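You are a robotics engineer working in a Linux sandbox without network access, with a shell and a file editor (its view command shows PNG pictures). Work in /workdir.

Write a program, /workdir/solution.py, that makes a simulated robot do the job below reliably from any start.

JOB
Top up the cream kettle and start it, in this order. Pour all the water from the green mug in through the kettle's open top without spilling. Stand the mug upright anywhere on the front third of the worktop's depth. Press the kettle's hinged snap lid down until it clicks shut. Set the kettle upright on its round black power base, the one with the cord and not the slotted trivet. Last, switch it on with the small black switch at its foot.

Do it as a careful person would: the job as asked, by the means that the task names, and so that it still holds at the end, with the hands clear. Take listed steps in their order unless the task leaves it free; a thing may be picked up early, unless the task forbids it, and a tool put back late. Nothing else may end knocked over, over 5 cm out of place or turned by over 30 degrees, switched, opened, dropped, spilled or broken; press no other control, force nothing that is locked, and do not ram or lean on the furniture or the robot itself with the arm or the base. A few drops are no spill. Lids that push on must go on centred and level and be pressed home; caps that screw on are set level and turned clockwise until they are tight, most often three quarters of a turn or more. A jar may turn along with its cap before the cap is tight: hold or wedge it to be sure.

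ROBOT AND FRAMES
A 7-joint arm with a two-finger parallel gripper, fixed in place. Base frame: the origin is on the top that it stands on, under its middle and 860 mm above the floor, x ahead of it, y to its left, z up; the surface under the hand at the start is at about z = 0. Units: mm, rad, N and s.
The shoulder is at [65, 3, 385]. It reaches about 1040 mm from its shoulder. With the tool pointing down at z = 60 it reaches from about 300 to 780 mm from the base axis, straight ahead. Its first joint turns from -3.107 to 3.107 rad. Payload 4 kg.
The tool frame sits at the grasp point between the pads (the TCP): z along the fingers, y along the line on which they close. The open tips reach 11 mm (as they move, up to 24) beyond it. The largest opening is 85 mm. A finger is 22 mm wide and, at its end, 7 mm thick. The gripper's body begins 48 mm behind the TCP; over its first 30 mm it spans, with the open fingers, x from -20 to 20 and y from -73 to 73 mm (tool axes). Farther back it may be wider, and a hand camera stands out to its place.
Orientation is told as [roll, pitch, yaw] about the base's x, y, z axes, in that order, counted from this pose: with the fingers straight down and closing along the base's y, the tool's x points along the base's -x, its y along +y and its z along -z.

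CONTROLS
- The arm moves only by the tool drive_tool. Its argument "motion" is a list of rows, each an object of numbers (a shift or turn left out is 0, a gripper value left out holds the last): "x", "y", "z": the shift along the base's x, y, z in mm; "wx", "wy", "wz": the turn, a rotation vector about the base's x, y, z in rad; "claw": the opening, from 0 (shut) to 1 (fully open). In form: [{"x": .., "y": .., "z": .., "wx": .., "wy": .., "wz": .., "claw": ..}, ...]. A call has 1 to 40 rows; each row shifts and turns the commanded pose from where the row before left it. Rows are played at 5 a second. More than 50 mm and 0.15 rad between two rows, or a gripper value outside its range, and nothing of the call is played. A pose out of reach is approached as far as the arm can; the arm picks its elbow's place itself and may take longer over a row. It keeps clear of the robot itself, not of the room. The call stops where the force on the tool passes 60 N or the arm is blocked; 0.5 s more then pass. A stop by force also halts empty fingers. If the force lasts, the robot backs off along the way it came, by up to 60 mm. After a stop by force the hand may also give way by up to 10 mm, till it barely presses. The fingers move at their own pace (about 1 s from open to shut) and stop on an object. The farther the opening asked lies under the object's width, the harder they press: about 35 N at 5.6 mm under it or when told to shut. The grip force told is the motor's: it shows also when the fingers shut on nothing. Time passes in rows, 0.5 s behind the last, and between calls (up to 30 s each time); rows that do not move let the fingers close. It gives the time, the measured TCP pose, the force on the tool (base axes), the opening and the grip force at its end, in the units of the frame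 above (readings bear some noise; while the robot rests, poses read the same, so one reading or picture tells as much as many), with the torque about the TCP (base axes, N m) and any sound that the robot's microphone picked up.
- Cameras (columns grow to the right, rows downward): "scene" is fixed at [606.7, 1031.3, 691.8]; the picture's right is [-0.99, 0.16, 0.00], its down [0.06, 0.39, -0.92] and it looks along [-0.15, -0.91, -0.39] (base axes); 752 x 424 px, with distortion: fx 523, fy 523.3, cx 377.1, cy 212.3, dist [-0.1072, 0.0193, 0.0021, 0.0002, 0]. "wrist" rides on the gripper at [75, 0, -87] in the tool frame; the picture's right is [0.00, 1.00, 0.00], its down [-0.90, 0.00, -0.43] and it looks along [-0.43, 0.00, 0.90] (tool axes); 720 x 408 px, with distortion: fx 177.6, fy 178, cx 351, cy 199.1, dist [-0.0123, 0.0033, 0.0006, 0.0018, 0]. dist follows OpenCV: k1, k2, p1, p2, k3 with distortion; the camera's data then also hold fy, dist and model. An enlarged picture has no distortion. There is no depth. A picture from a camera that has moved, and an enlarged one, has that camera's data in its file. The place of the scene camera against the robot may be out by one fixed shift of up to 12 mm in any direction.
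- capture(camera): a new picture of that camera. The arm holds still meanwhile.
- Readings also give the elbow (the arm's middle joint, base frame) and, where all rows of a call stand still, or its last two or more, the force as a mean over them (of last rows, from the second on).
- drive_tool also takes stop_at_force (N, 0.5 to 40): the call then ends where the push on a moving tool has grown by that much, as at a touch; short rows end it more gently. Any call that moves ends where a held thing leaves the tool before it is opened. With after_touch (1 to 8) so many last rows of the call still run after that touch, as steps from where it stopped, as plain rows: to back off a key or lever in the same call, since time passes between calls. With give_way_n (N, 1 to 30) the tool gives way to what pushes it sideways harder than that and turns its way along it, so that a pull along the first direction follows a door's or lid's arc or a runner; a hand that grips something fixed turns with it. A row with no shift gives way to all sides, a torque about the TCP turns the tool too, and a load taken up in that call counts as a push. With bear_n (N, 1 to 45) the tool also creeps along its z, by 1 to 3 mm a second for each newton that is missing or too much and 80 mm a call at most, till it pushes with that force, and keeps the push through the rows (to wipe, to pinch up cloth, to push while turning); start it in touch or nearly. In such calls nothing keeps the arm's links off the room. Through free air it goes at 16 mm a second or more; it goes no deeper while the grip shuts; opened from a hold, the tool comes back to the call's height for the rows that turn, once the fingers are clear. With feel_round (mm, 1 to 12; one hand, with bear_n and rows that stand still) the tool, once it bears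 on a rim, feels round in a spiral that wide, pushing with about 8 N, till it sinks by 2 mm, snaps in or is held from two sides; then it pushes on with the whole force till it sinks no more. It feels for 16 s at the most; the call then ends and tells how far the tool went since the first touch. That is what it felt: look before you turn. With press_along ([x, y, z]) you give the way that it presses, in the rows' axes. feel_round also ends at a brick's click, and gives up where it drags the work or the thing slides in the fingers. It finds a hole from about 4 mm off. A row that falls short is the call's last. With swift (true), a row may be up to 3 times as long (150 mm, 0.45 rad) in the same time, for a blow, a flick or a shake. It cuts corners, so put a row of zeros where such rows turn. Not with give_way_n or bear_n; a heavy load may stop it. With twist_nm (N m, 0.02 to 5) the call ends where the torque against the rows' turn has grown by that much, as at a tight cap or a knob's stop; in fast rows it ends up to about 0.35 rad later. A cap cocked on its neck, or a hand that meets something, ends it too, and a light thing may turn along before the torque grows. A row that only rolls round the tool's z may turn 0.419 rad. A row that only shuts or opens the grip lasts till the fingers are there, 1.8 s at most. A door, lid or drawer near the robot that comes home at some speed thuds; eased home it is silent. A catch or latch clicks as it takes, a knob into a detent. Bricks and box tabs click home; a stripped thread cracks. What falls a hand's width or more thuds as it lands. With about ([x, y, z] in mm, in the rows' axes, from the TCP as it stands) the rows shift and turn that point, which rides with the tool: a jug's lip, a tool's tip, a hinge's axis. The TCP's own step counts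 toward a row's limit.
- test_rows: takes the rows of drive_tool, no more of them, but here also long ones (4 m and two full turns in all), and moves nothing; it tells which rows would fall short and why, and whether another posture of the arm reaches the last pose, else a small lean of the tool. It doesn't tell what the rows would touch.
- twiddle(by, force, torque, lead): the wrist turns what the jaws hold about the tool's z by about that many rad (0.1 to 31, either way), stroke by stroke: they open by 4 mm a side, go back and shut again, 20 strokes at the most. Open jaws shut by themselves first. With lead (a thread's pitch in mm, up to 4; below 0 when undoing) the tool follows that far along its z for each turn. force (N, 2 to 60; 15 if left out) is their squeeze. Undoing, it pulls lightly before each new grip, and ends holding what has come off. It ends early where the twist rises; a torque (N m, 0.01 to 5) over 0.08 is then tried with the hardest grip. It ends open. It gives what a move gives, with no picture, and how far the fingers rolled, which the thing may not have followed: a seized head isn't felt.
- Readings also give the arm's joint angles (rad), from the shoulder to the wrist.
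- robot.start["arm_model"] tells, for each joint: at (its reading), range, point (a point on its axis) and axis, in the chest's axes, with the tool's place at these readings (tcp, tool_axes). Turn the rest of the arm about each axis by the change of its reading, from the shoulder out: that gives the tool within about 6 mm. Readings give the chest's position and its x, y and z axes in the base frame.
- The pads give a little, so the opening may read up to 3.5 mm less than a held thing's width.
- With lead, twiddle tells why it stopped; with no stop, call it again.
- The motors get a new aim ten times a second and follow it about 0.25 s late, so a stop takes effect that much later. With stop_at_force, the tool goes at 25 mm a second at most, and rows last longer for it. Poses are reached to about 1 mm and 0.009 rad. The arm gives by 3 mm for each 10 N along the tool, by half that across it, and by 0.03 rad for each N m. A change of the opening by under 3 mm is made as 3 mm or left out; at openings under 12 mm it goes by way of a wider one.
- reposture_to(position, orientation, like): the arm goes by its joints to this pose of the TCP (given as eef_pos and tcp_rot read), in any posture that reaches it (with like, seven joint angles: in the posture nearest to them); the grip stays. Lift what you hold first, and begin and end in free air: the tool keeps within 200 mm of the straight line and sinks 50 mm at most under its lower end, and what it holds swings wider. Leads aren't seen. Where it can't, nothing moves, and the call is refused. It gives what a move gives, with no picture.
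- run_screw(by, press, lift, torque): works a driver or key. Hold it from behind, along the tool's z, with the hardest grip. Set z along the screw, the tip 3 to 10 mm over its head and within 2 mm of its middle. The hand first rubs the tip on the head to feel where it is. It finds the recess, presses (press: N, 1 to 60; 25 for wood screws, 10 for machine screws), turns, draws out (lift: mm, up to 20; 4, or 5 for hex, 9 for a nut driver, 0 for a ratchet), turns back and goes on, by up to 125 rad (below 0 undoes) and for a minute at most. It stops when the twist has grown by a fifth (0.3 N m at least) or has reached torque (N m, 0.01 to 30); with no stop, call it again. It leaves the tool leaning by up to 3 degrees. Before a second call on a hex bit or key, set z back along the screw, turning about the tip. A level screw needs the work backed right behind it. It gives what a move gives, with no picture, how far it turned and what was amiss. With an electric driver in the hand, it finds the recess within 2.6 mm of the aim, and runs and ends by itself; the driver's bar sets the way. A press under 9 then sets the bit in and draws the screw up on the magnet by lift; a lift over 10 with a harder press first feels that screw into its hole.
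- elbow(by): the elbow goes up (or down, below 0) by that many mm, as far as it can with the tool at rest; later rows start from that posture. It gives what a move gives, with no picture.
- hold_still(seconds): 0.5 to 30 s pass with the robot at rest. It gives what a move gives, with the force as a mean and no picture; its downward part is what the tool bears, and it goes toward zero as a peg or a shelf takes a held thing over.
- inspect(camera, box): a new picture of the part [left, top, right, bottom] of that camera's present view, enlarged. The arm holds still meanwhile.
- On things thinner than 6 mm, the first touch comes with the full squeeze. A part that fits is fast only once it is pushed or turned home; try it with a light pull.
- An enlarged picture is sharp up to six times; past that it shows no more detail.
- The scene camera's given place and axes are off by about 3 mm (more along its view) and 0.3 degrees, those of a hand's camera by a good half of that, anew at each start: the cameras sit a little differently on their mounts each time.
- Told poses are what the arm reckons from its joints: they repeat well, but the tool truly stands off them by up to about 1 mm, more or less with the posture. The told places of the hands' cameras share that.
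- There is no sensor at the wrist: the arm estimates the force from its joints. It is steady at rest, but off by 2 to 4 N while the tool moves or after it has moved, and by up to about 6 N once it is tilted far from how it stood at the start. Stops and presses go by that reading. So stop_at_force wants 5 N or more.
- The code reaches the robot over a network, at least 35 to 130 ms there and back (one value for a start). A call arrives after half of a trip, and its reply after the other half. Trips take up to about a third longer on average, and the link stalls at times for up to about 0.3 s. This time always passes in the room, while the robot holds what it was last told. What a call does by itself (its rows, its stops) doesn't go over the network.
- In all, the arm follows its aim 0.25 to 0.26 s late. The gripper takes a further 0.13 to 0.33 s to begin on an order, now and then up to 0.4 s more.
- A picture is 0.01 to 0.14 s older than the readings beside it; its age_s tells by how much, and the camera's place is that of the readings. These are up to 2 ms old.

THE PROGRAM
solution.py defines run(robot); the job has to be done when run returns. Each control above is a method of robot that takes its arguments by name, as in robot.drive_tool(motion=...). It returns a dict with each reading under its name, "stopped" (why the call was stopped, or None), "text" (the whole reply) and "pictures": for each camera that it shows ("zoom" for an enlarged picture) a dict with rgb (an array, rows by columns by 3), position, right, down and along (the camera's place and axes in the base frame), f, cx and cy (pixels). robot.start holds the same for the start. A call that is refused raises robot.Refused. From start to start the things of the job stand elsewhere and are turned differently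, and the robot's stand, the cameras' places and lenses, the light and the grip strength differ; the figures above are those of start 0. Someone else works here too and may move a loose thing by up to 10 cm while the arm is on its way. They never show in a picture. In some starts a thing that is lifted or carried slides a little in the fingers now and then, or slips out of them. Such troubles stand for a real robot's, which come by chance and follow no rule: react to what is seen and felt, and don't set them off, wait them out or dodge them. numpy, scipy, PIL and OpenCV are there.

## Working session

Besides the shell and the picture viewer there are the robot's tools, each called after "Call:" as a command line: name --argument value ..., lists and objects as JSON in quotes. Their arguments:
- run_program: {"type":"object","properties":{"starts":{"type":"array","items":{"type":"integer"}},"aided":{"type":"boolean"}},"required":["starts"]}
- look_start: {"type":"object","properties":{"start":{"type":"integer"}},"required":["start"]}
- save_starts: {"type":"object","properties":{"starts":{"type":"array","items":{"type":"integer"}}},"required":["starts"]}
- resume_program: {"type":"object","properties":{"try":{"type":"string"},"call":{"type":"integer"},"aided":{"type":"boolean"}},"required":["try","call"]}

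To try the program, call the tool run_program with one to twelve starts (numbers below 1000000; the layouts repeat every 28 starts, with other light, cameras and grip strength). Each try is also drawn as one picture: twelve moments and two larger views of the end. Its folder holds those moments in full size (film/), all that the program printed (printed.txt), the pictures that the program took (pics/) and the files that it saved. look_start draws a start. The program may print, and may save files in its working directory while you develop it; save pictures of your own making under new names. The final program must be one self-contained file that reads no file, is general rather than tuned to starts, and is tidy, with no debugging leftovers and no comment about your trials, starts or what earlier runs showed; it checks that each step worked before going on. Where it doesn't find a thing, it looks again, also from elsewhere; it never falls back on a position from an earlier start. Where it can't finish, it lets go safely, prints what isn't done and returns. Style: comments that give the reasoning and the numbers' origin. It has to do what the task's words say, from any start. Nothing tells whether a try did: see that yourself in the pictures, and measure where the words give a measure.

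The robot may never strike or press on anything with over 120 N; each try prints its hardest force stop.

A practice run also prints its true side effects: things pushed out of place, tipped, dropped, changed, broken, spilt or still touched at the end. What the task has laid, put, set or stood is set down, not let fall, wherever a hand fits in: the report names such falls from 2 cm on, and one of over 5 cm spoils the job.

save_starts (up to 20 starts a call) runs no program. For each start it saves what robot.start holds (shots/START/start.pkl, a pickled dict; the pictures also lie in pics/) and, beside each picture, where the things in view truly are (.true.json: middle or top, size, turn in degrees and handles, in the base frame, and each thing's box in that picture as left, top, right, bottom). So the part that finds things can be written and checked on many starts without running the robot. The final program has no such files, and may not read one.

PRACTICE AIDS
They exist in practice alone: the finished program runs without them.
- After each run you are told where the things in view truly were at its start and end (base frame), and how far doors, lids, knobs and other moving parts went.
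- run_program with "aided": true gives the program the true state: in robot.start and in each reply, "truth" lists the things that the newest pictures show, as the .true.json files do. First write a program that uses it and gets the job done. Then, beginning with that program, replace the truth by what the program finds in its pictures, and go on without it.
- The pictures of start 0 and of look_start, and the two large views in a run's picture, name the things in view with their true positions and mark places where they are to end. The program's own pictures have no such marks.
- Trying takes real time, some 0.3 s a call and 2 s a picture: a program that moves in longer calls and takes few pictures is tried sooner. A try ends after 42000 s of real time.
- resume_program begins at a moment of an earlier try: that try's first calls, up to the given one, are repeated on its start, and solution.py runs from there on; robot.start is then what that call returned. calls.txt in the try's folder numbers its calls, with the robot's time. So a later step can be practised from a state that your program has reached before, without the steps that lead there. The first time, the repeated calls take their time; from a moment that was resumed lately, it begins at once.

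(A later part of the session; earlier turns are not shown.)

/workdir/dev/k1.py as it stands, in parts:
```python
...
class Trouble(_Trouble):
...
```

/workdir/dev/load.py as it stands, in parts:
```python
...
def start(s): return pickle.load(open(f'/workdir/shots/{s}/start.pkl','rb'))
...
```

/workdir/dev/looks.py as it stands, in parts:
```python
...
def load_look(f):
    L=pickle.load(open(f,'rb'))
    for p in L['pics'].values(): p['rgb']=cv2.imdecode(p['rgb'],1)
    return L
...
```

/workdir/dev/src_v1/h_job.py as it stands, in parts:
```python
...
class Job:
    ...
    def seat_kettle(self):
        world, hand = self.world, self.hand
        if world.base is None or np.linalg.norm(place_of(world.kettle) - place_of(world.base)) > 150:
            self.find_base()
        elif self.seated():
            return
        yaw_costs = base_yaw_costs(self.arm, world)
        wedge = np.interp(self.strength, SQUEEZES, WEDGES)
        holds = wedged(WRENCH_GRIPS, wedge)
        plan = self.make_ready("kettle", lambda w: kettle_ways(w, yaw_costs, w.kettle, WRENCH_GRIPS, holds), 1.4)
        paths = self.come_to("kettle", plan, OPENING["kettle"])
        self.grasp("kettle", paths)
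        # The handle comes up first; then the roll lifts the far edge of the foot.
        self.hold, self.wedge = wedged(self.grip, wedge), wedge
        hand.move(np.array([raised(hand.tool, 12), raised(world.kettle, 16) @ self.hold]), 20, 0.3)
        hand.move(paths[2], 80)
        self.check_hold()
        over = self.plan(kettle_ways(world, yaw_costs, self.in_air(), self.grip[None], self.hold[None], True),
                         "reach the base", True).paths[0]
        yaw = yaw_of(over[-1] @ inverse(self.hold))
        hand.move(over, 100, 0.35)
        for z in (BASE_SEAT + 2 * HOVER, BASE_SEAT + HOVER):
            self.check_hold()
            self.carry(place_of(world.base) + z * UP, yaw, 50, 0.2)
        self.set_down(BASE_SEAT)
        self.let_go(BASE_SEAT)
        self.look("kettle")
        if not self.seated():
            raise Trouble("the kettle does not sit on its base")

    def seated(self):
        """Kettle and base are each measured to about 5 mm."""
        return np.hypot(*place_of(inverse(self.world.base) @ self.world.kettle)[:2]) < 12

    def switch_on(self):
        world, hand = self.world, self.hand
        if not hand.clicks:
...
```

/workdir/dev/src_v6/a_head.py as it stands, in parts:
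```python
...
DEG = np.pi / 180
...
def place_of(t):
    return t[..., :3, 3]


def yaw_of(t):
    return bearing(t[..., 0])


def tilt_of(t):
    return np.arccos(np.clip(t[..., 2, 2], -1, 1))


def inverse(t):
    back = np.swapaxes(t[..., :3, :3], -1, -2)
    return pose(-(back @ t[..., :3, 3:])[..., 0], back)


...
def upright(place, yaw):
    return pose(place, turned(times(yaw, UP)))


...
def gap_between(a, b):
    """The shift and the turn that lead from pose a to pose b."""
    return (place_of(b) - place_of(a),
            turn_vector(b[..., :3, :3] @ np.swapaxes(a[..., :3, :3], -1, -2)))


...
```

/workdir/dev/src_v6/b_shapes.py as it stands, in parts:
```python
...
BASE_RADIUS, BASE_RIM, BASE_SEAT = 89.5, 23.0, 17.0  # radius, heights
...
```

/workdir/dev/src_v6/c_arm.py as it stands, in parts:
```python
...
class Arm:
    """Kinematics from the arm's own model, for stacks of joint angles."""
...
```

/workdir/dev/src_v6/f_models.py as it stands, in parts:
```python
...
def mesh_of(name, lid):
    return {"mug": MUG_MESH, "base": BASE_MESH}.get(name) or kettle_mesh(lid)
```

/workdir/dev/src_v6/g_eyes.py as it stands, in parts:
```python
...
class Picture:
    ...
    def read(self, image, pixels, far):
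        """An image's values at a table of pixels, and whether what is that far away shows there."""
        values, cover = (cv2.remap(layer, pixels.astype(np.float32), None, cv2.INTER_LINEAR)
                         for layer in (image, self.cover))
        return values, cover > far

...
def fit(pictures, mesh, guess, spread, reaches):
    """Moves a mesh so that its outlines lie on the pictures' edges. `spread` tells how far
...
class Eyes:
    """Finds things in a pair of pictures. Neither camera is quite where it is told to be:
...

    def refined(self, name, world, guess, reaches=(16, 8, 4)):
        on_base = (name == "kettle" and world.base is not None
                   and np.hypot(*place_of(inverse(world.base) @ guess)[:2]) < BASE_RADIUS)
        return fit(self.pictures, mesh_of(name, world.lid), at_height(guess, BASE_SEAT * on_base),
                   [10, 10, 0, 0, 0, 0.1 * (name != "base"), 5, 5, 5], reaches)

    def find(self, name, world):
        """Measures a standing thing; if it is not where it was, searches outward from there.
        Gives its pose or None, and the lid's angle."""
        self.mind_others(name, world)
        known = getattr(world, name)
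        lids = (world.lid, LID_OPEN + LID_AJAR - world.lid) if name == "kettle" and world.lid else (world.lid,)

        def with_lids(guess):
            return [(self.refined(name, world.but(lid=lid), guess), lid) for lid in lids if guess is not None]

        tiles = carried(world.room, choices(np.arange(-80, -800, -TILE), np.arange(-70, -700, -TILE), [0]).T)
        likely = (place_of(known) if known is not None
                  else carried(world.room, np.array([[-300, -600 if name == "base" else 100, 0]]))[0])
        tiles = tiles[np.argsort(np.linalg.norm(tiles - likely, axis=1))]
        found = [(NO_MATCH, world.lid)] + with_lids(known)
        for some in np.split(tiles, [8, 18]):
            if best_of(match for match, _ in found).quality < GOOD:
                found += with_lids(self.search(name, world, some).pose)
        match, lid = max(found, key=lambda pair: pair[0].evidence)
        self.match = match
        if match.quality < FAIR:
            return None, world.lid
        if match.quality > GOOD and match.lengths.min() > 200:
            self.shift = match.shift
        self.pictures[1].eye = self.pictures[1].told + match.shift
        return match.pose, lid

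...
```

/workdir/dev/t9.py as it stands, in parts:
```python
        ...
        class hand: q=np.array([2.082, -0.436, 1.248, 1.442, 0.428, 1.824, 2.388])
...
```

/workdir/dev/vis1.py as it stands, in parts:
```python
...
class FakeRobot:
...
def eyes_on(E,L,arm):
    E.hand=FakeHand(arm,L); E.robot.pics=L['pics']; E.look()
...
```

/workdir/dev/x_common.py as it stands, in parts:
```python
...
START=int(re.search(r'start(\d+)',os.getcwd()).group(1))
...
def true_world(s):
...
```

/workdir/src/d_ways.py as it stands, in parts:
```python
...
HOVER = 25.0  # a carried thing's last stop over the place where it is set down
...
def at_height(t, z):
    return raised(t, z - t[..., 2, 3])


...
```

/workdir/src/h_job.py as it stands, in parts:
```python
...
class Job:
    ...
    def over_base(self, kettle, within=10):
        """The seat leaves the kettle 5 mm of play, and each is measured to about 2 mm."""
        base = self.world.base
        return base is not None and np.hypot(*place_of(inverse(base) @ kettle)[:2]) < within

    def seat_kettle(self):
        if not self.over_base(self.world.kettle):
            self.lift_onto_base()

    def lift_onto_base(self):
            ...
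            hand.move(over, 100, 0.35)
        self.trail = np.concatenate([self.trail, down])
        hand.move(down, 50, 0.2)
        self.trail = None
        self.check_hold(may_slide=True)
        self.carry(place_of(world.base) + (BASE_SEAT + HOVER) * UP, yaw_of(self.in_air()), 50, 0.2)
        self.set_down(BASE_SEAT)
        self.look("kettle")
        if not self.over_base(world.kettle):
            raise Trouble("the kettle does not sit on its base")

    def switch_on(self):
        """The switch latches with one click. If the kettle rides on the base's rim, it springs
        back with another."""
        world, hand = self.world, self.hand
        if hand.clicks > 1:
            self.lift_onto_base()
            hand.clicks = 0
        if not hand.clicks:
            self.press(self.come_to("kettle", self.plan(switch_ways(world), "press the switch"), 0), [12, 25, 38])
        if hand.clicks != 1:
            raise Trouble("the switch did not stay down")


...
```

```bash
cd /workdir && cut -c1-210 runs/054_start657/spy.txt | sed -n 15,175p
```

```text
    plan plan lead_cord 1.09 0.3s
  29 lead_cord drive 350.3 [ 666 -482  125] F [ 1 -2  0] w 25.6 0   
  30 lead_cord drive 355.1 [ 723 -502   59] F [ 1 -1 -1] w 25.6 0   
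  31 clear_bas drive 356.8 [ 723 -502   59] F [ 0 -1 -1] w 4.4 43   
  32 clear_bas drive 363.4 [ 734 -606   51] F [ 4 -1 -1] w 4.4 43   [(base, [[710, -540, 17], -77]), (base cord, [[714, -600, 61]])]
  33 clear_bas drive 364.8 [ 734 -606   52] F [ 2 -1 -1] w 18.4 0   [(base, [[711, -540, 17], -77]), (base cord, [[713, -597, 61]])]
  34 lead_cord drive 371.5 [ 682 -533  106] F [ 1 -4 -1] w 18.4 0   [(base, [[703, -539, 17], -81]), (base cord, [[707, -588, 68]])]
    plan plan view 1.05 0.1s
  40 view drive 385.2 [ 382 -266  398] F [ 1 -2 -1] w 85.2 0   
    LOOK 6 call 42 clear_base>find_base>look
    find base at [ 705 -541    0] chg [3 0 0] [0 0 0] ERR [ 2 -2  0] [0 0 0] q 0.25 [248 186] 0.1s lid 0
    plan plan view 1.46 0.1s
    LOOK 7 call 48 clear_base>find_base>look
    find base at [ 706 -542    0] chg [ 1 -1  0] [0 0 0] ERR [ 3 -3  0] [0 0 0] q 0.24 [281 186] 2.0s lid 0
    plan plan draw_base 0.35 0.1s
  51 draw_base drive 401.9 [ 684 -474  131] F [ 0 -1 -1] w 0.0 35   
  52 draw_base drive 404.1 [ 708 -488   60] F [ 1 -1 -2] w 0.0 34   
  53 clear_bas drive 410.5 [ 708 -439   46] F [ 1 -2  3] w 0.0 35   [(base, [[718, -523, 17], -68]), (base cord, [[725, -580, 65]])]
  54 draw_base drive 413.1 [ 685 -424  130] F [ 0 -2 -1] w 0.0 34   
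    plan plan view 0.99 0.0s
  58 view drive 421.2 [ 382 -265  477] F [ 0 -2  1] w 85.2 0   
    LOOK 8 call 60 clear_base>find_base>look
    find base at [ 722 -526    0] chg [16 16  0] [0 0 0] ERR [ 4 -3  0] [0 0 0] q 0.23 [214 186] 2.1s lid 0
    plan plan view 1.57 0.0s
    LOOK 9 call 65 clear_base>find_base>look
    find base at [ 722 -525    0] chg [-1  1  0] [0 0 0] ERR [ 4 -2  0] [0 0 0] q 0.20 [281 186] 2.0s lid 0
    plan make_ready lift_onto_base None 0.2s
    plan make_ready lift_onto_base None 0.0s
    plan make_ready lift_onto_base 0.23 0.1s
    plan make_ready lift_onto_base 1.72 0.2s
    plan make_ready lift_onto_base 1.56 0.1s
    plan make_ready lift_onto_base 0.47 0.2s
  71 come_to drive 447.1 [822 -83 255] F [ 2 -1  1] w 46.0 0   
    LOOK 10 call 73 shift>come_to>look
    find kettle at [782  13   0] chg [-1 -2  0] [0 0 0] ERR [-1  1  0] [0 0 0] q 0.39 [1647  816] 0.1s lid 0
    watch base at [ 722 -525    0] chg [0 0 0] [0 0 0] ERR - q 0.04 [119 186] 0.5s
  74 grasp drive 449.4 [821 -85 257] F [ 1 -1  0] w 46.0 0   
  75 grasp drive 453.6 [859 -47 182] F [1 0 0] w 46.0 0   
  76 shift drive 455.1 [859 -44 183] F [2 2 0] w 25.6 42   [(kettle, [[809, -7, 98], -34, 0])]
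  77 shift drive 460.5 [ 708 -100  194] F [ 3 -2  2] w 25.6 42   [(kettle, [[733, -45, 98], -105, 0])]
  78 shift drive 465.9 [604 -19 194] F [ 1 -3  4] w 25.6 43   [(kettle, [[663, -29, 98], -179, 0])]
  79 shift drive 467.7 [603 -17 194] F [-2 -5 22] w 25.6 43   [(kettle, [[663, -29, 98], 179, 0])]
  80 shift drive 469.4 [604 -17 194] F [ 0 -1 -3] w 46.0 0   [(kettle, [[662, -28, 98], 179, 0])]
  81 let_go drive 473.6 [614  39 251] F [ 0 -2 -3] w 46.0 0   [(kettle, [[662, -27, 98], 178, 0])]
    TROUBLE a move fell short
  82 retreat drive 474.8 [617  35 265] F [ 0 -2 -1] w 46.0 0   
    plan plan view 0.91 0.1s
  87 view drive 485.7 [530 -94 506] F [ 2  0 -1] w 85.2 0   
    LOOK 11 call 89 run>run>survey
    room [ 0.9 -1.8 -0.5]
    LOOK 12 call 91 run>survey>look
    find kettle at [693 -27   0] chg [-3  4  0] [0 0 4] ERR [0 2 0] [0 0 0] q 0.50 [ 692 1211] 0.1s lid 0
    plan plan view 1.14 0.0s
    LOOK 13 call 99 clear_base>find_base>look
    find base at [ 719 -529    0] chg [-3 -4  0] [0 0 0] ERR [ 1 -6  0] [0 0 0] q 0.25 [190 186] 0.1s lid 0
    plan plan view 1.82 0.0s
    LOOK 14 call 104 clear_base>find_base>look
    find base at [ 721 -525    0] chg [2 4 0] [0 0 0] ERR [ 3 -2  0] [0 0 0] q 0.24 [337 186] 2.2s lid 0
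    plan make_ready lift_onto_base 0.58 0.1s
  109 come_to drive 523.4 [570  56 155] F [ 2 -2 -3] w 46.0 0   
    LOOK 15 call 111 lift_onto_base>come_to>look
    find kettle at [695 -31   0] chg [ 2 -4  0] [0 0 1] ERR [ 1 -2  0] [0 0 1] q 0.31 [1750    0] 0.1s lid 0
  112 grasp drive 525.6 [570  50 154] F [ 1 -2 -3] w 46.0 0   
  113 grasp drive 529.9 [570 -36 123] F [ 0 -3 -3] w 46.0 0   
  114 lift_onto drive 531.3 [570 -36 123] F [ 2 -4 -3] w 24.0 41   [(kettle, [[662, -26, 98], 180, 0])]
  115 seat_kett drive 532.5 [570 -35 123] F [ 1 -2 -3] w 36.4 0   
  116 lift_onto drive 536.1 [569 -37 137] F [  0  -2 -17] w 39.2 22   [(kettle, [[659, -26, 106], -180, 4])]
  117 look captu [(kettle, [[659, -25, 106], -180, 3])]
    LOOK 16 call 118 lift_onto_base>check_hold>look
    in_hand kettle at [684 -26   6] chg [-3  6 -2] [0 1 1] ERR [-1 -1 -1] [0 1 0] q 0.17 [1174   77] 2.7s tilt 4
    watch base at [ 721 -525    0] chg [0 0 0] [0 0 0] ERR - q 0.03 [191   0] 0.6s
  119 lift_onto drive 542.6 [569 -34 273] F [  1  -2 -17] w 39.2 20   [(kettle, [[662, -21, 250], -179, 2])]
  120 look captu [(kettle, [[662, -21, 251], -179, 2])]
  121 look inspe [(kettle, [[663, -20, 252], -179, 2])]
    LOOK 17 call 121 lift_onto_base>check_hold>look
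    in_hand kettle at [694 -20 153] chg [-2  1 -1] [0 1 0] ERR [-4 -1 -3] [0 2 0] q 0.16 [1180   24] 2.8s tilt 1
    plan plan lift_onto_base 0.49 0.1s
  122 lift_onto drive 555.5 [ 600 -543  274] F [  1  -2 -18] w 41.2 23   [(kettle, [[692, -532, 248], 176, 4])]
    LOOK 18 call 124 lift_onto_base>check_hold>look
    in_hand kettle at [ 726 -528  152] chg [ 7 -6  2] [ 4 -3 -9] ERR [0 0 0] [0 0 1] q 0.27 [1344 1066] 0.1s tilt 5
    under base at [ 718 -523    0] chg [-2  2  0] [0 0 0] ERR - q 0.28 [  0 251] 0.1s
    plan plan lift_onto_base 0.47 0.0s
  125 lift_onto drive 558.2 [ 602 -557  278] F [  1  -1 -18] w 42.0 22   [(kettle, [[687, -526, 247], -171, 1])]
  126 lift_onto drive 561.8 [ 602 -558  195] F [  2  -3 -16] w 42.0 23   [(kettle, [[687, -526, 165], -170, 2]), (base cord, [[722, -584, 58]])]
  128 look inspe [(kettle, [[687, -525, 165], -170, 2])]
    LOOK 19 call 128 lift_onto_base>check_hold>look
    in_hand kettle at [ 719 -518   69] chg [2 4 3] [ 1 -1  0] ERR [ 3 -1  2] [ 0 -1  0] q 0.26 [1312 1064] 0.1s tilt 2
    watch base at [ 718 -523    0] chg [0 0 0] [0 0 0] ERR - q -0.08 [  0 390] 0.7s
    under base at [ 718 -523    0] chg [0 0 0] [0 0 0] ERR - q -0.08 [  0 400] 0.1s
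  129 carry drive 564.8 [ 603 -560  171] F [  1  -2 -16] w 42.8 24   [(kettle, [[687, -523, 138], -168, 3]), (base cord, [[721, -589, 55]])]
  130 set_down drive 566.4 [ 599 -561  159] F [  2  -2 -18] w 44.0 27   [(kettle, [[681, -514, 129], -165, 6]), (base cord, [[723, -582, 63]])]
  131 lift_onto drive 570.1 [ 600 -561  145] F [  2  -2 -16] w 42.8 25 stopped in row 15: the force on the tool changed by as much   [(kettle, [[684, -517, 120], -168, 7]), (base cord, [[724, -583, 64]])]
  132 set_down drive 571.1 [ 601 -562  146] F [  0  -3 -10] w 57.2 0   [(kettle, [[684, -517, 120], -162, 4]), (base cord, [[726, -584, 64]])]
  133 set_down drive 573.9 [ 596 -552  143] F [-2 -1 -1] w 57.2 0   [(kettle, [[685, -517, 118], -162, 3])]
  134 set_down drive 575.9 [ 596 -551  138] F [ 1 -3 -2] w 46.0 0   
  135 let_go drive 580.3 [ 582 -468  170] F [ 1 -3 -2] w 46.0 0   
    LOOK 20 call 137 seat_kettle>lift_onto_base>look
    find kettle at [ 724 -524   17] chg [ 6 -1  0] [0 0 6] ERR [ 12 -22  -3] [-3 -1 -2] q 0.14 [1794  386] 10.0s lid 0
    watch base at [ 718 -523    0] chg [0 0 0] [0 0 0] ERR - q -0.05 [133 112] 0.6s
    under base at [ 718 -523    0] chg [0 0 0] [0 0 0] ERR - q -0.05 [142 113] 0.1s
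    plan plan switch_on 0.47 0.0s
  141 come_to drive 598.9 [ 649 -408  172] F [ 1 -2 -1] w 0.0 34   
    LOOK 21 call 143 switch_on>come_to>look
    find kettle at [ 717 -517   17] chg [-8  7  0] [ 0  0 -2] ERR [  4 -15  -3] [-3 -1 -3] q 0.18 [1128  635] 12.6s lid 0
    watch base at [ 718 -523    0] chg [0 0 0] [0 0 0] ERR - q -0.08 [176 111] 0.5s
    under base at [ 718 -523    0] chg [0 0 0] [0 0 0] ERR - q -0.09 [ 91 107] 0.1s
    TROUBLE the kettle has been moved
    plan plan view 0.90 0.1s
  146 view drive 619.1 [532  56 506] F [ 1 -1 -1] w 85.2 0   
    LOOK 22 call 148 run>run>survey
    room [ 1.1 -3.4 -0.6]
    LOOK 23 call 150 run>survey>look
    find kettle at [ 714 -514   17] chg [-3  3  0] [0 0 3] ERR [  1 -12  -3] [-3 -1 -1] q 0.29 [  0 826] 0.1s lid 0
    watch base at [ 718 -523    0] chg [0 0 0] [0 0 0] ERR - q -0.10 [  0 112] 0.4s
    under base at [ 718 -523    0] chg [0 0 0] [0 0 0] ERR - q -0.11 [  0 110] 0.1s
    plan plan switch_on 0.55 0.0s
  153 come_to drive 628.3 [ 638 -399  171] F [ 0  0 -2] w 0.0 34   
    LOOK 24 call 155 switch_on>come_to>look
    find kettle at [ 717 -519   17] chg [ 3 -6  0] [ 0  0 -3] ERR [  4 -18  -3] [-3 -1 -4] q 0.17 [1091  630] 12.8s lid 0
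    watch base at [ 718 -523    0] chg [0 0 0] [0 0 0] ERR - q -0.04 [202 112] 0.5s
    under base at [ 718 -523    0] chg [0 0 0] [0 0 0] ERR - q -0.03 [207 111] 0.1s
  156 press drive 644.5 [ 635 -437   89] F [ 1 -1 -1] w 0.0 34   
  157 switch_on drive 649.2 [ 636 -436   70] F [0 0 0] w 0.0 34 stopped in row 20: the force on the tool changed by as much  click [(switch, 14)]
  158 switch_on drive 650.8 [ 636 -437   89] F [ 0 -1 -2] w 0.0 34  click, click [(switch, 0)]
  159 press drive 652.0 [ 636 -436   89] F [ 0  0 -2] w 0.0 35   
  160 retreat drive 654.1 [ 646 -402  172] F [ 2 -2 -2] w 0.0 34   
    TROUBLE the switch did not stay down
    plan plan view 1.06 0.1s
  163 view drive 660.8 [449 -41 506] F [ 0 -1 -1] w 85.2 0   
    LOOK 25 call 165 run>run>survey
    room [ 1.1 -3.4 -0.6]
    LOOK 26 call 167 run>survey>look
    find kettle at [ 714 -515   17] chg [-2  4  0] [0 0 3] ERR [  1 -14  -3] [-3 -1 -1] q 0.29 [  0 825] 0.1s lid 0
    watch base at [ 718 -523    0] chg [0 0 0] [0 0 0] ERR - q -0.11 [  0 112] 0.4s
    under base at [ 718 -523    0] chg [0 0 0] [0 0 0] ERR - q -0.11 [  0 110] 0.1s
    plan plan lift_onto_base 0.54 0.2s
  171 come_to drive 671.6 [ 572 -477  171] F [ 0 -2 -4] w 46.4 0   
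    LOOK 27 call 173 lift_onto_base>come_to>look
    find kettle at None chg - ERR - q 0.10 [1731  302] 9.6s lid 0
    TROUBLE the kettle is not seen standing anywhere
    plan plan view 0.99 0.1s
  177 view drive 690.5 [533  56 506] F [ 1 -1 -1] w 85.2 0   
    LOOK 28 call 179 run>run>survey
    room [ 2.4 -3.3 -0.5]
    LOOK 29 call 181 run>survey>look
    find kettle at [ 713 -512   17] chg [-2  4  0] [0 0 0] ERR [ -1 -10  -3] [-3 -1  0] q 0.29 [  0 828] 0.1s lid 0
    watch base at [ 718 -523    0] chg [0 0 0] [0 0 0] ERR - q -0.10 [  0 112] 0.3s
    under base at [ 718 -523    0] chg [0 0 0] [0 0 0] ERR - q -0.09 [  0 109] 0.1s
    plan plan lift_onto_base 0.50 0.2s
  185 come_to drive 701.3 [ 569 -474  171] F [ 1 -2 -2] w 46.4 0   
    LOOK 30 call 187 lift_onto_base>come_to>look
    find kettle at None chg - ERR - q 0.10 [1745  328] 9.7s lid 0
    TROUBLE the kettle is not seen standing anywhere
    plan plan view 1.08 0.1s
  192 view drive 721.3 [512  56 424] F [ 0  0 -1] w 85.2 0   
    LOOK 31 call 194 run>run>survey
    room [ 2.2 -3.1 -0.4]
    LOOK 32 call 196 run>survey>look
    find kettle at [ 712 -510   17] chg [-1  2  0] [0 0 0] ERR [-1 -8 -3] [-3 -1 -1] q 0.28 [  0 828] 0.1s lid 0
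    watch base at [ 718 -523    0] chg [0 0 0] [0 0 0] ERR - q -0.09 [  0 110] 0.4s
    under base at [ 718 -523    0] chg [0 0 0] [0 0 0] ERR - q -0.08 [  0 109] 0.1s
```

```bash
cd /workdir && for d in runs/*; do s=${d##*start}; [ $((s%28)) = 13 ] && echo $d $(tail -3 $d/printed.txt | tr '\n' '|' | cut -c1-250); done; ls dev | tr '\n' ' '; ls dev/*.md dev/*.txt 2>/dev/null
```

```text
runs/019_start13 Trying to pour the water: the mug is not seen standing anywhere.|Not done: pour the water; stand the mug; shut the lid; set the kettle on its base; switch it on|calls 68 real 380 cpu 28|
runs/021_start517 Trying to set the kettle on its base: there is no clear way to take the kettle.|Not done: set the kettle on its base; switch it on|calls 252 real 1633 cpu 57|
runs/033_start517 drag [[699.0, -537.0, 17.0], 10.0] [ 726. -492. 136.] None|up [[699.0, -537.0, 17.0], 10.0] [ 725. -491. 182.] None|up [[699.0, -537.0, 17.0], 10.0] [ 723. -490. 215.] None|
runs/034_start517 drag [[706.0, -540.0, 17.0], -11.0] [ 750. -570. 41.] None|drag [[704.0, -540.0, 17.0], -11.0] [ 740. -580. 41.] None|up [[699.0, -540.0, 17.0], -25.0] [ 722. -592. 174.] None|
runs/035_start517 p=best_way(h.arm,W,(lean**2+side**2+.05*np.abs(roll)+.3*np.abs(yaw+.5),legs),near=h.q); print(p.cost,*[round(v[p.index]/DEG) for v in (lean,side,roll,yaw)])|
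runs/036_start517 lead [[699.0, -540.0, 17.0], -86.0] [ 715. -608. 49.] None 5.2|up [[692.0, -524.0, 17.0], -87.0] [ 693. -543. 108.] None 17.9|view [[692.0, -524.0, 17.0], -87.0] [ 669. -385. 407.] None 85.2|
runs/037_start517 Done.|calls 81 real 227 cpu 14|
runs/038_start125 calls 17 real 41 cpu 9|
runs/038_start153 calls 17 real 42 cpu 9|
runs/038_start181 calls 18 real 42 cpu 9|
runs/038_start41 calls 18 real 38 cpu 9|
runs/038_start69 calls 24 real 48 cpu 8|
runs/038_start97 File "solution.py", line 613, in find_route| raise Trouble("there is no clear route for the arm")|<run_path>.Trouble: there is no clear route for the arm|
runs/039_start601 Trying to set the kettle on its base: the cord still lies across the base.|Not done: set the kettle on its base; switch it on|calls 376 real 2297 cpu 89|
runs/039_start629 Trying to set the kettle on its base: the kettle is not seen standing anywhere.|Not done: set the kettle on its base; switch it on|calls 317 real 2047 cpu 117|
runs/040_start601 open [[704.0, -540.0, 17.0], -89.0] [ 717. -610. 49.] [ 0.5 2. -0.6] None 17.5|up [[698.0, -539.0, 17.0], -92.0] [ 696. -546. 110.] [ 0.3 -1.5 -1.1] None 17.5|view [[698.0, -539.0, 17.0], -92.0] [ 669. -386. 406.] [-2.7 -0.4 -1.8] None 85.2|
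runs/041_start601 open [[708.0, -540.0, 17.0], -91.0] [ 717. -609. 50.] [2.4 1.2 0.3] None 18.0|up [[699.0, -539.0, 17.0], -97.0] [ 697. -546. 111.] [-0.6 -0.9 -2.3] None 18.0|view [[699.0, -539.0, 17.0], -97.0] [ 669. -387. 406.] [-1.4 -0.2 -2.1] None 85.2|
runs/042_start657 Trying to set the kettle on its base: there is no clear way to put the kettle down.|Not done: set the kettle on its base; switch it on|calls 240 real 1695 cpu 144|
runs/050_start657 waited [ 710. -613. 52.] 18.4 {'kettle baset': ([701.0, -540.0, 17.0], -90.0, None), 'kettle base cord': ([696.0, -603.0, 59.0], None, None), 'kettle base': ([701.0, -540.0, 12.0], -110.0, 0), 'kettle base plug': ([650.0, -631.0, 160.0], 180.0, 90)
runs/051_start657 flat [ 694. -585. 59.] 18.4 None {'kettle base cord': ([687.0, -594.0, 64.0], None), 'kettle base': ([697.0, -539.0, 12.0], -115.0), 'trivet': ([518.0, -525.0, 9.0], -180.0)}|flat [ 686. -570. 62.] 18.4 None {'kettle base cord': ([689.0, -592.0,
runs/052_start657 Done.|calls 102 real 312 cpu 28|
runs/053_start657 {'name': 'kettle base cord', 'centre': [682.0, -582.0, 80.0], 'corners': [[650.0, -620.0, 130.0], [737.0, -601.0, 8.0], [705.0, -576.0, 52.0], [648.0, -559.0, 123.0]], 'top_z': 130.0}|
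runs/054_start657 Trying to switch it on: the kettle has been moved.|Not done: switch it on|calls 295 real 954 cpu 175|
__pycache__ cal.py cal2.py cams.pkl clean.sh e1.py e2.py e3.py e4.py exp_base.py f_models_param.py fallback1.py k1.py k2.py k3.py k4.py kin0.py last.py lib0.py lk.py load.py log.py looks.py mk.sh mont.py par.json par_base.json par_kettle.json par_mug.json pr.sh r0.py r1.py r2.py r3.py r4.py r5.py r6.py r7.py r8.py src_topbar src_v1 src_v2 src_v3 src_v4 src_v5 src_v6 stub.py summ.py t1.py t10.py t11.py t12.py t13.py t14.py t15.py t16.py t17.py t18.py t19.py t2.py t20.py t21.py t22.py t23.py t24.py t25.py t26.py t27.py t28.py t29.py t3.py t30.py t31.py t32.py t33.py t34.py t4.py t5.py t6.py t7.py t8.py t9.py tru.py truth.py v1.py v10.py v11.py v12.py v13.py v14.py v15.py v16.py v17.py v18.py v19.py v2.py v20.py v21.py v22.py v23.py v24.py v25.py v26.py v27.py v28.py v29.py v3.py v30.py v31.py v32.py v4.py v5.py v6.py v7.py v8.py v9.py vis0.py vis1.py x1.py x2.py x3.py x4.py x5.py x6.py x7.py x8.py x_common.py 
```

```bash
cd /workdir && export OMP_NUM_THREADS=1 OPENBLAS_NUM_THREADS=1; cp src/h_job.py dev/h_job_draw.py; cp dev/src_v6/d_ways.py dev/src_v6/h_job.py src/; cat dev/tru.py dev/load.py; cat > dev/t35.py <<'E'
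exec(open('/workdir/dev/r0.py').read())
import itertools
cases=[]
for d in sorted(glob.glob('/workdir/runs/04[2-9]_*')+glob.glob('/workdir/runs/05*')):
    s=int(d.split('start')[1]); k=0
    for f in sorted(glob.glob(d+'/look*.pkl')):
        R=pickle.load(open(f,'rb'))
        for c in R['calls']:
            if c[0]=='find' and c[1]=='kettle' and c[6] is not None and c[6][2,3]>10 and c[6][2,3]<40 and c[5].get('base') is not None: cases.append((f,s,c))
print(len(cases))
pickle.dump(cases,open('dev/onbase.pkl','wb'))
for f,s,c in cases: print(f[14:],place_of(c[6]).round(),round(tilt_of(c[6])/DEG,1),(place_of(c[6])-place_of(c[5]['base'])).round())
E
python3 dev/t35.py
```

```text
# ---- truth poses (dev only)
from scipy.optimize import least_squares
def truth_pose(T,name,guess=None):
    t=T.get(name if name!='base' else 'kettle base')
    if t is None: return None
    if name=='base':
        if 'top' not in t: return None
        return upright(np.array(t['top'])*[1,1,0],0)
    off,zc,hd={'mug':(19,47.5,[72.8,0,56]),'kettle':(31.33,98,[125.3,0,113])}[name]
    y=t['yaw']*DEG; g=upright(np.array(t['centre'])-off*heading(y)-zc*UP,y)
    if t['tilt']==0 and name=='mug': return g
    if guess is not None and t['tilt']>20: g=guess
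    A=[[off,0,zc],hd]; B=[t['centre'],t['handles'][0]]
    if name=='kettle':
        for k,a in (('kettle lid',[61.5,0,199]),('kettle switch',[36,-62.4,22])):
            if k in T: A.append(a); B.append(T[k]['pivot'])
    A=np.array(A,float); B=np.array(B,float)
    P=lambda x: pose(x[:3])@about(place_of(g),x[3:]/100)@g
    def res(x):
        p=P(x); r=[(carried(p,A)-B).ravel(),[(tilt_of(p)/DEG-t['tilt'])*(.3 if t['tilt'] else 1)],[wrapped(yaw_of(p)-y)/DEG*(.7 if t['tilt']<60 else 0)]]
        r.append(gap_between(guess if guess is not None else g,p)[1]/DEG*.03)
        return np.concatenate(r)
    return P(least_squares(res,np.full(6,.01)).x)
def merged(*replies):
    T={}
    for r in replies:
        for t in r.get('truth',[]):
            if t['name']=='mug' and t['centre'][2]==628: continue
            if t['name']=='kettle base' and 'top' not in t: T['base body']=t; continue
            T[t['name']]=t
    return T
import sys,glob,pickle,time,json; sys.path.insert(0,'/workdir/dev')
for _f in sorted(glob.glob('/workdir/src/?_*.py')): exec(compile(open(_f).read(),_f,'exec'))
import truth as TR
np.set_printoptions(precision=2,suppress=True,linewidth=170)
def true_pose(t,off):
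    y=t['yaw']*DEG; p=np.array(t['centre'])-off*heading(y); p[2]=0; return upright(p,y)
def true_world(s):
    T=TR.things(s); c,U,V=TR.roomT(s); w=World()
    w.room=upright(c+8*U+9*V,np.arctan2(U[1],U[0])); w.mug=true_pose(T['mug'],19); w.kettle=true_pose(T['kettle'],31.33)
    b=np.array(T['kettle base']['top']); b[2]=0; w.base=upright(b,0)
    def tall(p):
        P=carried(inverse(w.room),p)*[1,1,0]
        d=np.minimum(to_line(P,np.array([[-330,-462,0],[-258,-453,0.]]))-47,to_line(P,np.array([[-330,-348,0],[-278,-358,0.]]))-47)
        d=np.minimum(d,np.minimum(to_line(P,np.array([[-410,-482,0],[-330,-462,0.]])),to_line(P,np.array([[-430,-320,0],[-330,-348,0.]])))-30)
        d=np.minimum(d,to_line(P,np.array([[-500,-450,0],[-505,-335,0.]]))-40)
        return np.minimum(d,330-np.linalg.norm((p-place_of(w.base))[...,:2],axis=-1))
    w.tall=tall
    return w
def start(s): return pickle.load(open(f'/workdir/shots/{s}/start.pkl','rb'))
def hp(t): # heading and dip of the tool
    z=t[:3,2]; return round(np.arctan2(z[1],z[0])/DEG),round(-np.arcsin(z[2])/DEG)
def why(arm,w,ways,n=600):
    cost,f=ways; i=np.random.default_rng(0).choice(len(cost),min(n,len(cost)),replace=False); legs=f(i)
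    for k,leg in enumerate(legs):
        re=arm.in_reach(leg.path)
        h=least_gap(lambda p:w.distance(p,leg.touch),leg.path,hand_balls(leg.opening))>leg.margin
        print(' leg',k,'reach',re.mean(0),'\n    hand',h.mean(0))
        if leg.load:
            parts,held,touch=leg.load
            print('    load',(least_gap(lambda p:w.distance(p,touch),leg.path@np.broadcast_to(held,(len(i),4,4))[:,None],parts)>leg.margin).mean(0))
    print(' all',(spare_room(arm,w,legs)>0).mean())
32
043_start660/look11.pkl [ 722. -497.   16.] 0.1 [ 1. -1. 16.]
043_start660/look12.pkl [ 722. -497.   16.] 0.1 [ 1. -1. 16.]
045_start650/look11.pkl [ 788. -541.   16.] 0.1 [ 1.  3. 16.]
045_start650/look12.pkl [ 788. -541.   16.] 0.1 [ 1.  3. 16.]
046_start660/look13.pkl [ 722. -496.   16.] 0.2 [ 2.  0. 16.]
046_start660/look14.pkl [ 722. -496.   16.] 0.2 [ 2.  0. 16.]
047_start661/look11.pkl [ 770. -500.   16.] 0.2 [-0.  0. 16.]
047_start661/look12.pkl [ 770. -500.   16.] 0.2 [-0.  0. 16.]
048_start659/look13.pkl [ 770. -501.   16.] 0.2 [-2. -1. 16.]
048_start659/look14.pkl [ 770. -501.   16.] 0.2 [-2. -1. 16.]
052_start657/look15.pkl [ 705. -539.   16.] 0.1 [ 8.  3. 16.]
052_start657/look16.pkl [ 705. -539.   16.] 0.1 [ 8.  3. 16.]
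054_start657/look20.pkl [ 713. -502.   20.] 3.4 [-6. 22. 20.]
054_start657/look21.pkl [ 713. -502.   20.] 3.4 [-6. 22. 20.]
054_start657/look23.pkl [ 713. -502.   20.] 3.4 [-6. 22. 20.]
054_start657/look24.pkl [ 713. -502.   20.] 3.4 [-6. 22. 20.]
054_start657/look26.pkl [ 713. -502.   20.] 3.3 [-5. 21. 20.]
054_start657/look27.pkl [ 713. -502.   20.] 3.3 [-5. 21. 20.]
054_start657/look29.pkl [ 713. -502.   20.] 3.3 [-5. 21. 20.]
054_start657/look30.pkl [ 713. -502.   20.] 3.3 [-5. 21. 20.]
054_start657/look32.pkl [ 713. -502.   20.] 3.3 [-5. 21. 20.]
054_start657/look33.pkl [ 713. -502.   20.] 3.3 [-5. 21. 20.]
054_start657/look35.pkl [ 713. -502.   20.] 3.3 [-5. 21. 20.]
054_start657/look36.pkl [ 713. -502.   20.] 3.3 [-5. 21. 20.]
054_start657/look38.pkl [ 713. -502.   20.] 3.3 [-5. 21. 20.]
054_start657/look39.pkl [ 713. -502.   20.] 3.3 [-5. 21. 20.]
054_start657/look41.pkl [ 713. -502.   20.] 3.3 [-5. 21. 20.]
054_start657/look42.pkl [ 713. -502.   20.] 3.3 [-5. 21. 20.]
054_start657/look44.pkl [ 713. -502.   20.] 3.3 [-5. 21. 20.]
054_start657/look45.pkl [ 713. -502.   20.] 3.3 [-5. 21. 20.]
054_start657/look47.pkl [ 713. -502.   20.] 3.3 [-5. 21. 20.]
054_start657/look48.pkl [ 713. -502.   20.] 3.3 [-5. 21. 20.]
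```

```bash
cd /workdir && export OMP_NUM_THREADS=1 OPENBLAS_NUM_THREADS=1; python3 - <<'E'
p='src/g_eyes.py'; s=open(p).read()
s=s.replace('''    def refined(self, name, world, guess, reaches=(16, 8, 4)):
        on_base = (name == "kettle" and world.base is not None
                   and np.hypot(*place_of(inverse(world.base) @ guess)[:2]) < BASE_RADIUS)
        return fit(self.pictures, mesh_of(name, world.lid), at_height(guess, BASE_SEAT * on_base),
                   [10, 10, 0, 0, 0, 0.1 * (name != "base"), 5, 5, 5], reaches)
''','''    def refined(self, name, world, guess):
        """Things stand upright on the worktop; a kettle on the base may ride aslant on its rim."""
        on_base = (name == "kettle" and world.base is not None
                   and np.hypot(*place_of(inverse(world.base) @ guess)[:2]) < BASE_RADIUS)
        guess = at_height(upright(place_of(guess), yaw_of(guess)), BASE_SEAT * on_base)
        spread = [10, 10, 2 * on_base, 0.03 * on_base, 0.03 * on_base, 0.1 * (name != "base"), 5, 5, 5]
        return fit(self.pictures, mesh_of(name, world.lid), guess, spread, (16, 8, 4))
''')
open(p,'w').write(s)
E
grep -n "refined(" src/*.py; cat > dev/t36.py <<'E'
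exec(open('/workdir/dev/r0.py').read())
cases=pickle.load(open('dev/onbase.pkl','rb'))[:20]
for f,s,c in cases:
    arm=Arm(start(s%28)); L=load_look(f); E=Eyes(FakeRobot(),None); E.__dict__.update(L['state']); E.mounts=list(E.mounts); eyes_on(E,L,arm)
    w=true_world(s); w.__dict__.update(c[5]); out=[]
    for k in range(2):
        E.shift=L['state']['shift']; E.pictures[1].eye=E.pictures[1].told+E.shift
        t=time.time(); p,_=E.find('kettle',w)
        out.append('None' if p is None else '%s %s q%.2f tilt %.1f %.0fs'%(gap_between(c[6],p)[0].round().astype(int),(gap_between(c[6],p)[1]/DEG).round().astype(int),E.match.quality,tilt_of(p)/DEG,time.time()-t))
    print(f[14:],'old',None if c[4] is None else gap_between(c[6],c[4])[0].round().astype(int),'new',*out)
E
python3 dev/t36.py
```

```text
src/g_eyes.py:307:        matches = [self.refined(name, world, guess) for guess in fine]
src/g_eyes.py:319:    def refined(self, name, world, guess):
src/g_eyes.py:335:            return [(self.refined(name, world.but(lid=lid), guess), lid) for lid in lids if guess is not None]
src/g_eyes.py:362:                         self.refined(name, world, known)])
043_start660/look11.pkl old [-2  1  1] new [1 0 0] [0 0 1] q0.35 tilt 0.3 0s [ 1 -1  0] [0 0 0] q0.36 tilt 0.4 0s
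043_start660/look12.pkl old [-1  0  1] new [0 0 0] [0 0 1] q0.38 tilt 0.2 0s [0 0 0] [0 0 1] q0.39 tilt 0.2 0s
045_start650/look11.pkl old [-1  1  1] new [ 1 -3  1] [-1  0  0] q0.31 tilt 0.8 0s [ 2 -3  1] [-1  0  0] q0.31 tilt 0.8 0s
045_start650/look12.pkl old [-1 -1  1] new [ 1 -4  1] [-1  0 -1] q0.29 tilt 0.9 0s [ 1 -4  1] [-1  0 -1] q0.31 tilt 0.9 0s
046_start660/look13.pkl old [-1  0  1] new [ 0 -2  1] [-1  0  0] q0.39 tilt 0.5 0s [ 0 -2  1] [-1  0  0] q0.39 tilt 0.6 0s
046_start660/look14.pkl old [0 2 1] new [ 1  2 -1] [0 0 0] q0.36 tilt 0.5 0s [ 1  2 -1] [0 0 0] q0.36 tilt 0.5 0s
047_start661/look11.pkl old [ 1 -1  1] new [ 2 -4  2] [-1  0  0] q0.38 tilt 1.0 0s [ 2 -4  1] [-1  0  0] q0.37 tilt 1.0 0s
047_start661/look12.pkl old [ 1 -1  1] new [ 0 -2  1] [0 0 0] q0.37 tilt 0.3 0s [ 0 -2  1] [0 0 0] q0.38 tilt 0.4 0s
048_start659/look13.pkl old [-1  0  1] new [ 0 -4  1] [-1  0  0] q0.36 tilt 1.0 0s [ 0 -4  0] [-1  0  0] q0.35 tilt 0.9 0s
048_start659/look14.pkl old [-2  1  1] new [-2  2  1] [1 1 0] q0.36 tilt 1.4 0s [-3  2  1] [2 1 0] q0.35 tilt 1.8 0s
052_start657/look15.pkl old [-1 -1  1] new [ 0 -4  1] [-1  0  0] q0.29 tilt 1.0 0s [ 0 -5  1] [-1  0  0] q0.29 tilt 1.0 0s
052_start657/look16.pkl old [-1  2  1] new [-2  3  0] [2 0 1] q0.30 tilt 1.9 0s [-2  1  0] [1 0 1] q0.30 tilt 0.6 0s
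054_start657/look20.pkl old [ 12 -22  -3] new [ 1 -6  1] [-1  0 -1] q0.27 tilt 2.1 0s [ 0 -5  1] [-1  0  0] q0.26 tilt 2.3 0s
054_start657/look21.pkl old [  4 -15  -3] new [ 0 -3  0] [-1  0  0] q0.29 tilt 2.8 0s [ 0 -3  0] [-1  0  0] q0.29 tilt 2.7 0s
054_start657/look23.pkl old [  1 -12  -3] new [  2 -12  -3] [-2 -1  0] q0.30 tilt 1.7 0s [  1 -12  -3] [-2 -1 -1] q0.31 tilt 1.7 0s
054_start657/look24.pkl old [  4 -18  -3] new [-1 -1  0] [0 0 1] q0.30 tilt 3.2 0s [ 0 -2  0] [0 0 0] q0.30 tilt 3.1 0s
054_start657/look26.pkl old [  1 -14  -3] new [  1 -12  -3] [-2  0  0] q0.30 tilt 1.7 0s [  1 -11  -3] [-2  0  0] q0.30 tilt 1.7 0s
054_start657/look27.pkl old None new [ 1 -4  1] [-1  0  0] q0.25 tilt 2.4 4s [ 1 -4  1] [-1  0  0] q0.25 tilt 2.3 4s
054_start657/look29.pkl old [ -1 -10  -3] new [-1 -8 -3] [-1  0  1] q0.31 tilt 1.9 0s [ 0 -8 -3] [-1  0  2] q0.30 tilt 1.9 0s
054_start657/look30.pkl old None new [ 1 -4  1] [-1  0  0] q0.27 tilt 2.3 0s [ 1 -4  1] [-1  0  0] q0.25 tilt 2.3 0s
```

```bash
cd /workdir && export OMP_NUM_THREADS=1 OPENBLAS_NUM_THREADS=1; python3 - <<'E'
p='src/g_eyes.py'; s=open(p).read()
a=s.index('    def refined('); b=s.index('    def find(')
s=s[:a]+'''    def refined(self, name, world, guess):
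        """A kettle on the base may ride aslant on its rim, if that suits the pictures clearly better."""
        on_base = (name == "kettle" and world.base is not None
                   and np.hypot(*place_of(inverse(world.base) @ guess)[:2]) < BASE_RADIUS)
        mesh, guess = mesh_of(name, world.lid), at_height(guess, BASE_SEAT * on_base)
        spread = np.array([10, 10, 0, 0, 0, 0.1 * (name != "base"), 5, 5, 5])
        match = fit(self.pictures, mesh, guess, spread, (16, 8, 4))
        if on_base:
            aslant = fit(self.pictures, mesh, guess, spread + [0, 0, 2, 0.03, 0.03, 0, 0, 0, 0], (16, 8, 4))
            if aslant.evidence > 1.3 * abs(match.evidence):
                return aslant
        return match

'''+s[b:]
open(p,'w').write(s)
p='src/h_job.py'; s=open(p).read()
s=s.replace('''    def seat_kettle(self):
        if not self.over_base(self.world.kettle):
''','''    def seated(self):
        return self.over_base(self.world.kettle) and tilt_of(self.world.kettle) < 1.5 * DEG

    def seat_kettle(self):
        if not self.seated():
''')
s=s.replace('''        if not self.over_base(world.kettle):
            raise Trouble("the kettle does not sit on its base")''','''        if not self.seated():
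            raise Trouble("the kettle does not sit on its base")''')
s=s.replace('''        if hand.clicks > 1:
            self.lift_onto_base()''','''        if hand.clicks > 1 or not self.seated():
            self.lift_onto_base()''')
open(p,'w').write(s)
E
python3 dev/t36.py
cat dev/k1.py > dev/k5.py; cat >> dev/k5.py <<'E'
_carry=Job.carry; _n=[0]
def _c(s,place,yaw,*pace):
    if place[2]==BASE_SEAT+HOVER:
        _n[0]+=1
        if _n[0]==1: place=place+{661:[-4,13,0],660:[11,-4,0],650:[-12,3,0],659:[0,-12,0]}.get(START,[12,0,0])
    _carry(s,place,yaw,*pace)
Job.carry=_c
E
dev/mk.sh k5.py
```

```text
043_start660/look11.pkl old [-2  1  1] new [-2  1  1] [0 0 0] q0.34 tilt 0.0 0s [-2  1  1] [0 0 0] q0.32 tilt 0.0 0s
043_start660/look12.pkl old [-1  0  1] new [-1  0  1] [0 0 0] q0.35 tilt 0.0 0s [-1  0  1] [0 0 1] q0.36 tilt 0.0 0s
045_start650/look11.pkl old [-1  1  1] new [-1  0  1] [0 0 1] q0.26 tilt 0.0 0s [-1  0  1] [0 0 1] q0.24 tilt 0.0 10s
045_start650/look12.pkl old [-1 -1  1] new [-1 -1  1] [ 0  0 -1] q0.25 tilt 0.0 11s [-1 -1  1] [0 0 0] q0.26 tilt 0.0 0s
046_start660/look13.pkl old [-1  0  1] new [-1  0  1] [0 0 0] q0.37 tilt 0.0 0s [-1  0  1] [0 0 0] q0.38 tilt 0.0 0s
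046_start660/look14.pkl old [0 2 1] new [0 1 1] [0 0 0] q0.34 tilt 0.0 0s [0 2 1] [0 0 0] q0.33 tilt 0.0 0s
047_start661/look11.pkl old [ 1 -1  1] new [1 0 1] [0 0 1] q0.37 tilt 0.0 0s [1 0 1] [0 0 1] q0.36 tilt 0.0 0s
047_start661/look12.pkl old [ 1 -1  1] new [ 1 -1  1] [0 0 1] q0.37 tilt 0.0 0s [ 1 -1  1] [0 0 1] q0.38 tilt 0.0 0s
048_start659/look13.pkl old [-1  0  1] new [0 0 1] [0 0 1] q0.34 tilt 0.0 0s [-1  0  1] [0 0 1] q0.34 tilt 0.0 0s
048_start659/look14.pkl old [-2  1  1] new [-2  1  1] [0 0 0] q0.35 tilt 0.0 0s [-2  1  1] [0 0 0] q0.36 tilt 0.0 0s
052_start657/look15.pkl old [-1 -1  1] new [-1 -1  1] [0 0 0] q0.28 tilt 0.0 0s [-1  0  1] [0 0 1] q0.27 tilt 0.0 0s
052_start657/look16.pkl old [-1  2  1] new [-1  2  1] [0 0 1] q0.30 tilt 0.0 0s [-2  1  1] [0 0 1] q0.31 tilt 0.0 0s
054_start657/look20.pkl old [ 12 -22  -3] new [ 0 -3  1] [-1  0  0] q0.25 tilt 2.7 0s [ 0 -4  1] [-1  0  0] q0.26 tilt 2.6 0s
054_start657/look21.pkl old [  4 -15  -3] new [-1 -3 -1] [0 0 0] q0.29 tilt 2.9 0s [ 0 -3  0] [-1  0  0] q0.30 tilt 2.8 0s
054_start657/look23.pkl old [  1 -12  -3] new [  2 -13  -3] [-3 -1 -2] q0.29 tilt 0.0 0s [  2 -13  -3] [-3 -1 -1] q0.30 tilt 0.0 0s
054_start657/look24.pkl old [  4 -18  -3] new [ 0 -2  0] [0 0 1] q0.30 tilt 3.1 0s [ 0 -1  0] [0 0 1] q0.30 tilt 3.2 0s
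054_start657/look26.pkl old [  1 -14  -3] new [  3 -17  -3] [-3 -1 -2] q0.30 tilt 0.0 0s [  1 -13  -3] [-3 -1 -1] q0.30 tilt 0.0 0s
054_start657/look27.pkl old None new [ 1 -5  1] [-1  0  0] q0.27 tilt 2.1 0s [ 1 -4  1] [-1  0  0] q0.26 tilt 2.3 0s
054_start657/look29.pkl old [ -1 -10  -3] new [  0 -12  -3] [-3 -1 -1] q0.30 tilt 0.0 0s [-1 -8 -3] [-3 -1  0] q0.30 tilt 0.0 0s
054_start657/look30.pkl old None new [ 1 -4  1] [-1  0  0] q0.26 tilt 2.4 0s [ 1 -4  1] [-1  0  0] q0.26 tilt 2.4 0s
```

Call:
resume_program --try "042_start661" --call 75 --aided true

```text
start 661: the program ran to its end; ended at 354 s after 123 calls; force stops 0; side effects: none; picture: runs/055_start661/film.png
truly, at the start (base frame, mm): mug middle [426.0, 13.0, 48.0], turned 118.0 degrees; kettle middle [732.0, 41.0, 98.0], turned -178.0 degrees; worktop top [114.0, -32.0, 0.0], turned 180.0 degrees; kettle lid middle [710.0, 40.0, 256.0], turned to 81.9 degrees (shut 0.0, open 82.0); kettle base top [767.0, -496.0, 17.0], turned 180.0 degrees; kettle switch middle [705.0, 137.0, 22.0], turned to -0.0 degrees (shut 0.0, open 14.0)
truly, at the end (base frame, mm): mug middle [372.0, -5.0, 48.0], turned 111.0 degrees; kettle middle [736.0, -502.0, 114.0], turned -173.0 degrees; worktop top [114.0, -32.0, 0.0], turned 180.0 degrees; kettle lid middle [764.0, -499.0, 215.0], turned to -0.0 degrees (shut 0.0, open 82.0); kettle base top [767.0, -496.0, 17.0], turned 180.0 degrees; kettle switch middle [702.0, -410.0, 29.0], turned to 14.0 degrees (shut 0.0, open 14.0); aubergine middle [569.0, -350.0, 62.0], turned -168.0 degrees; kettle base middle [767.0, -496.0, 12.0], turned 160.0 degrees; aubergine middle [549.0, -235.0, 63.0], turned 172.0 degrees; kettle base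 plug middle [600.0, -631.0, 160.0], turned 180.0 degrees; wooden board middle [520.0, -290.0, 11.0], turned -177.0 degrees; kettle base cord middle [625.0, -604.0, 38.0]; trivet middle [470.0, -525.0, 9.0], turned 180.0 degrees; onion middle [395.0, -350.0, 61.0], turned 180.0 degrees; garlic bulb middle [390.0, -240.0, 48.0], turned 180.0 degrees; top wide drawer middle [662.0, -96.0, -128.0], slid to 0.0 (shut 0.0, open 380.0)
truly, parts that move: kettle lid turns from 0 (shut) to 82 (open) degrees: 81.9 at the start, -0 to 81.9 on the way, -0 at the end; kettle switch turns from 0 (shut) to 14 (open) degrees: -0 at the start, -0 to 14 on the way, 14 at the end; top wide drawer slides from 0 (shut) to 380 (open) mm: 0 at the start, 0 to 0 on the way, 0 at the end
Trying to set the kettle on its base: the kettle does not sit on its base.
Done.
calls 123 real 409 cpu 21
```

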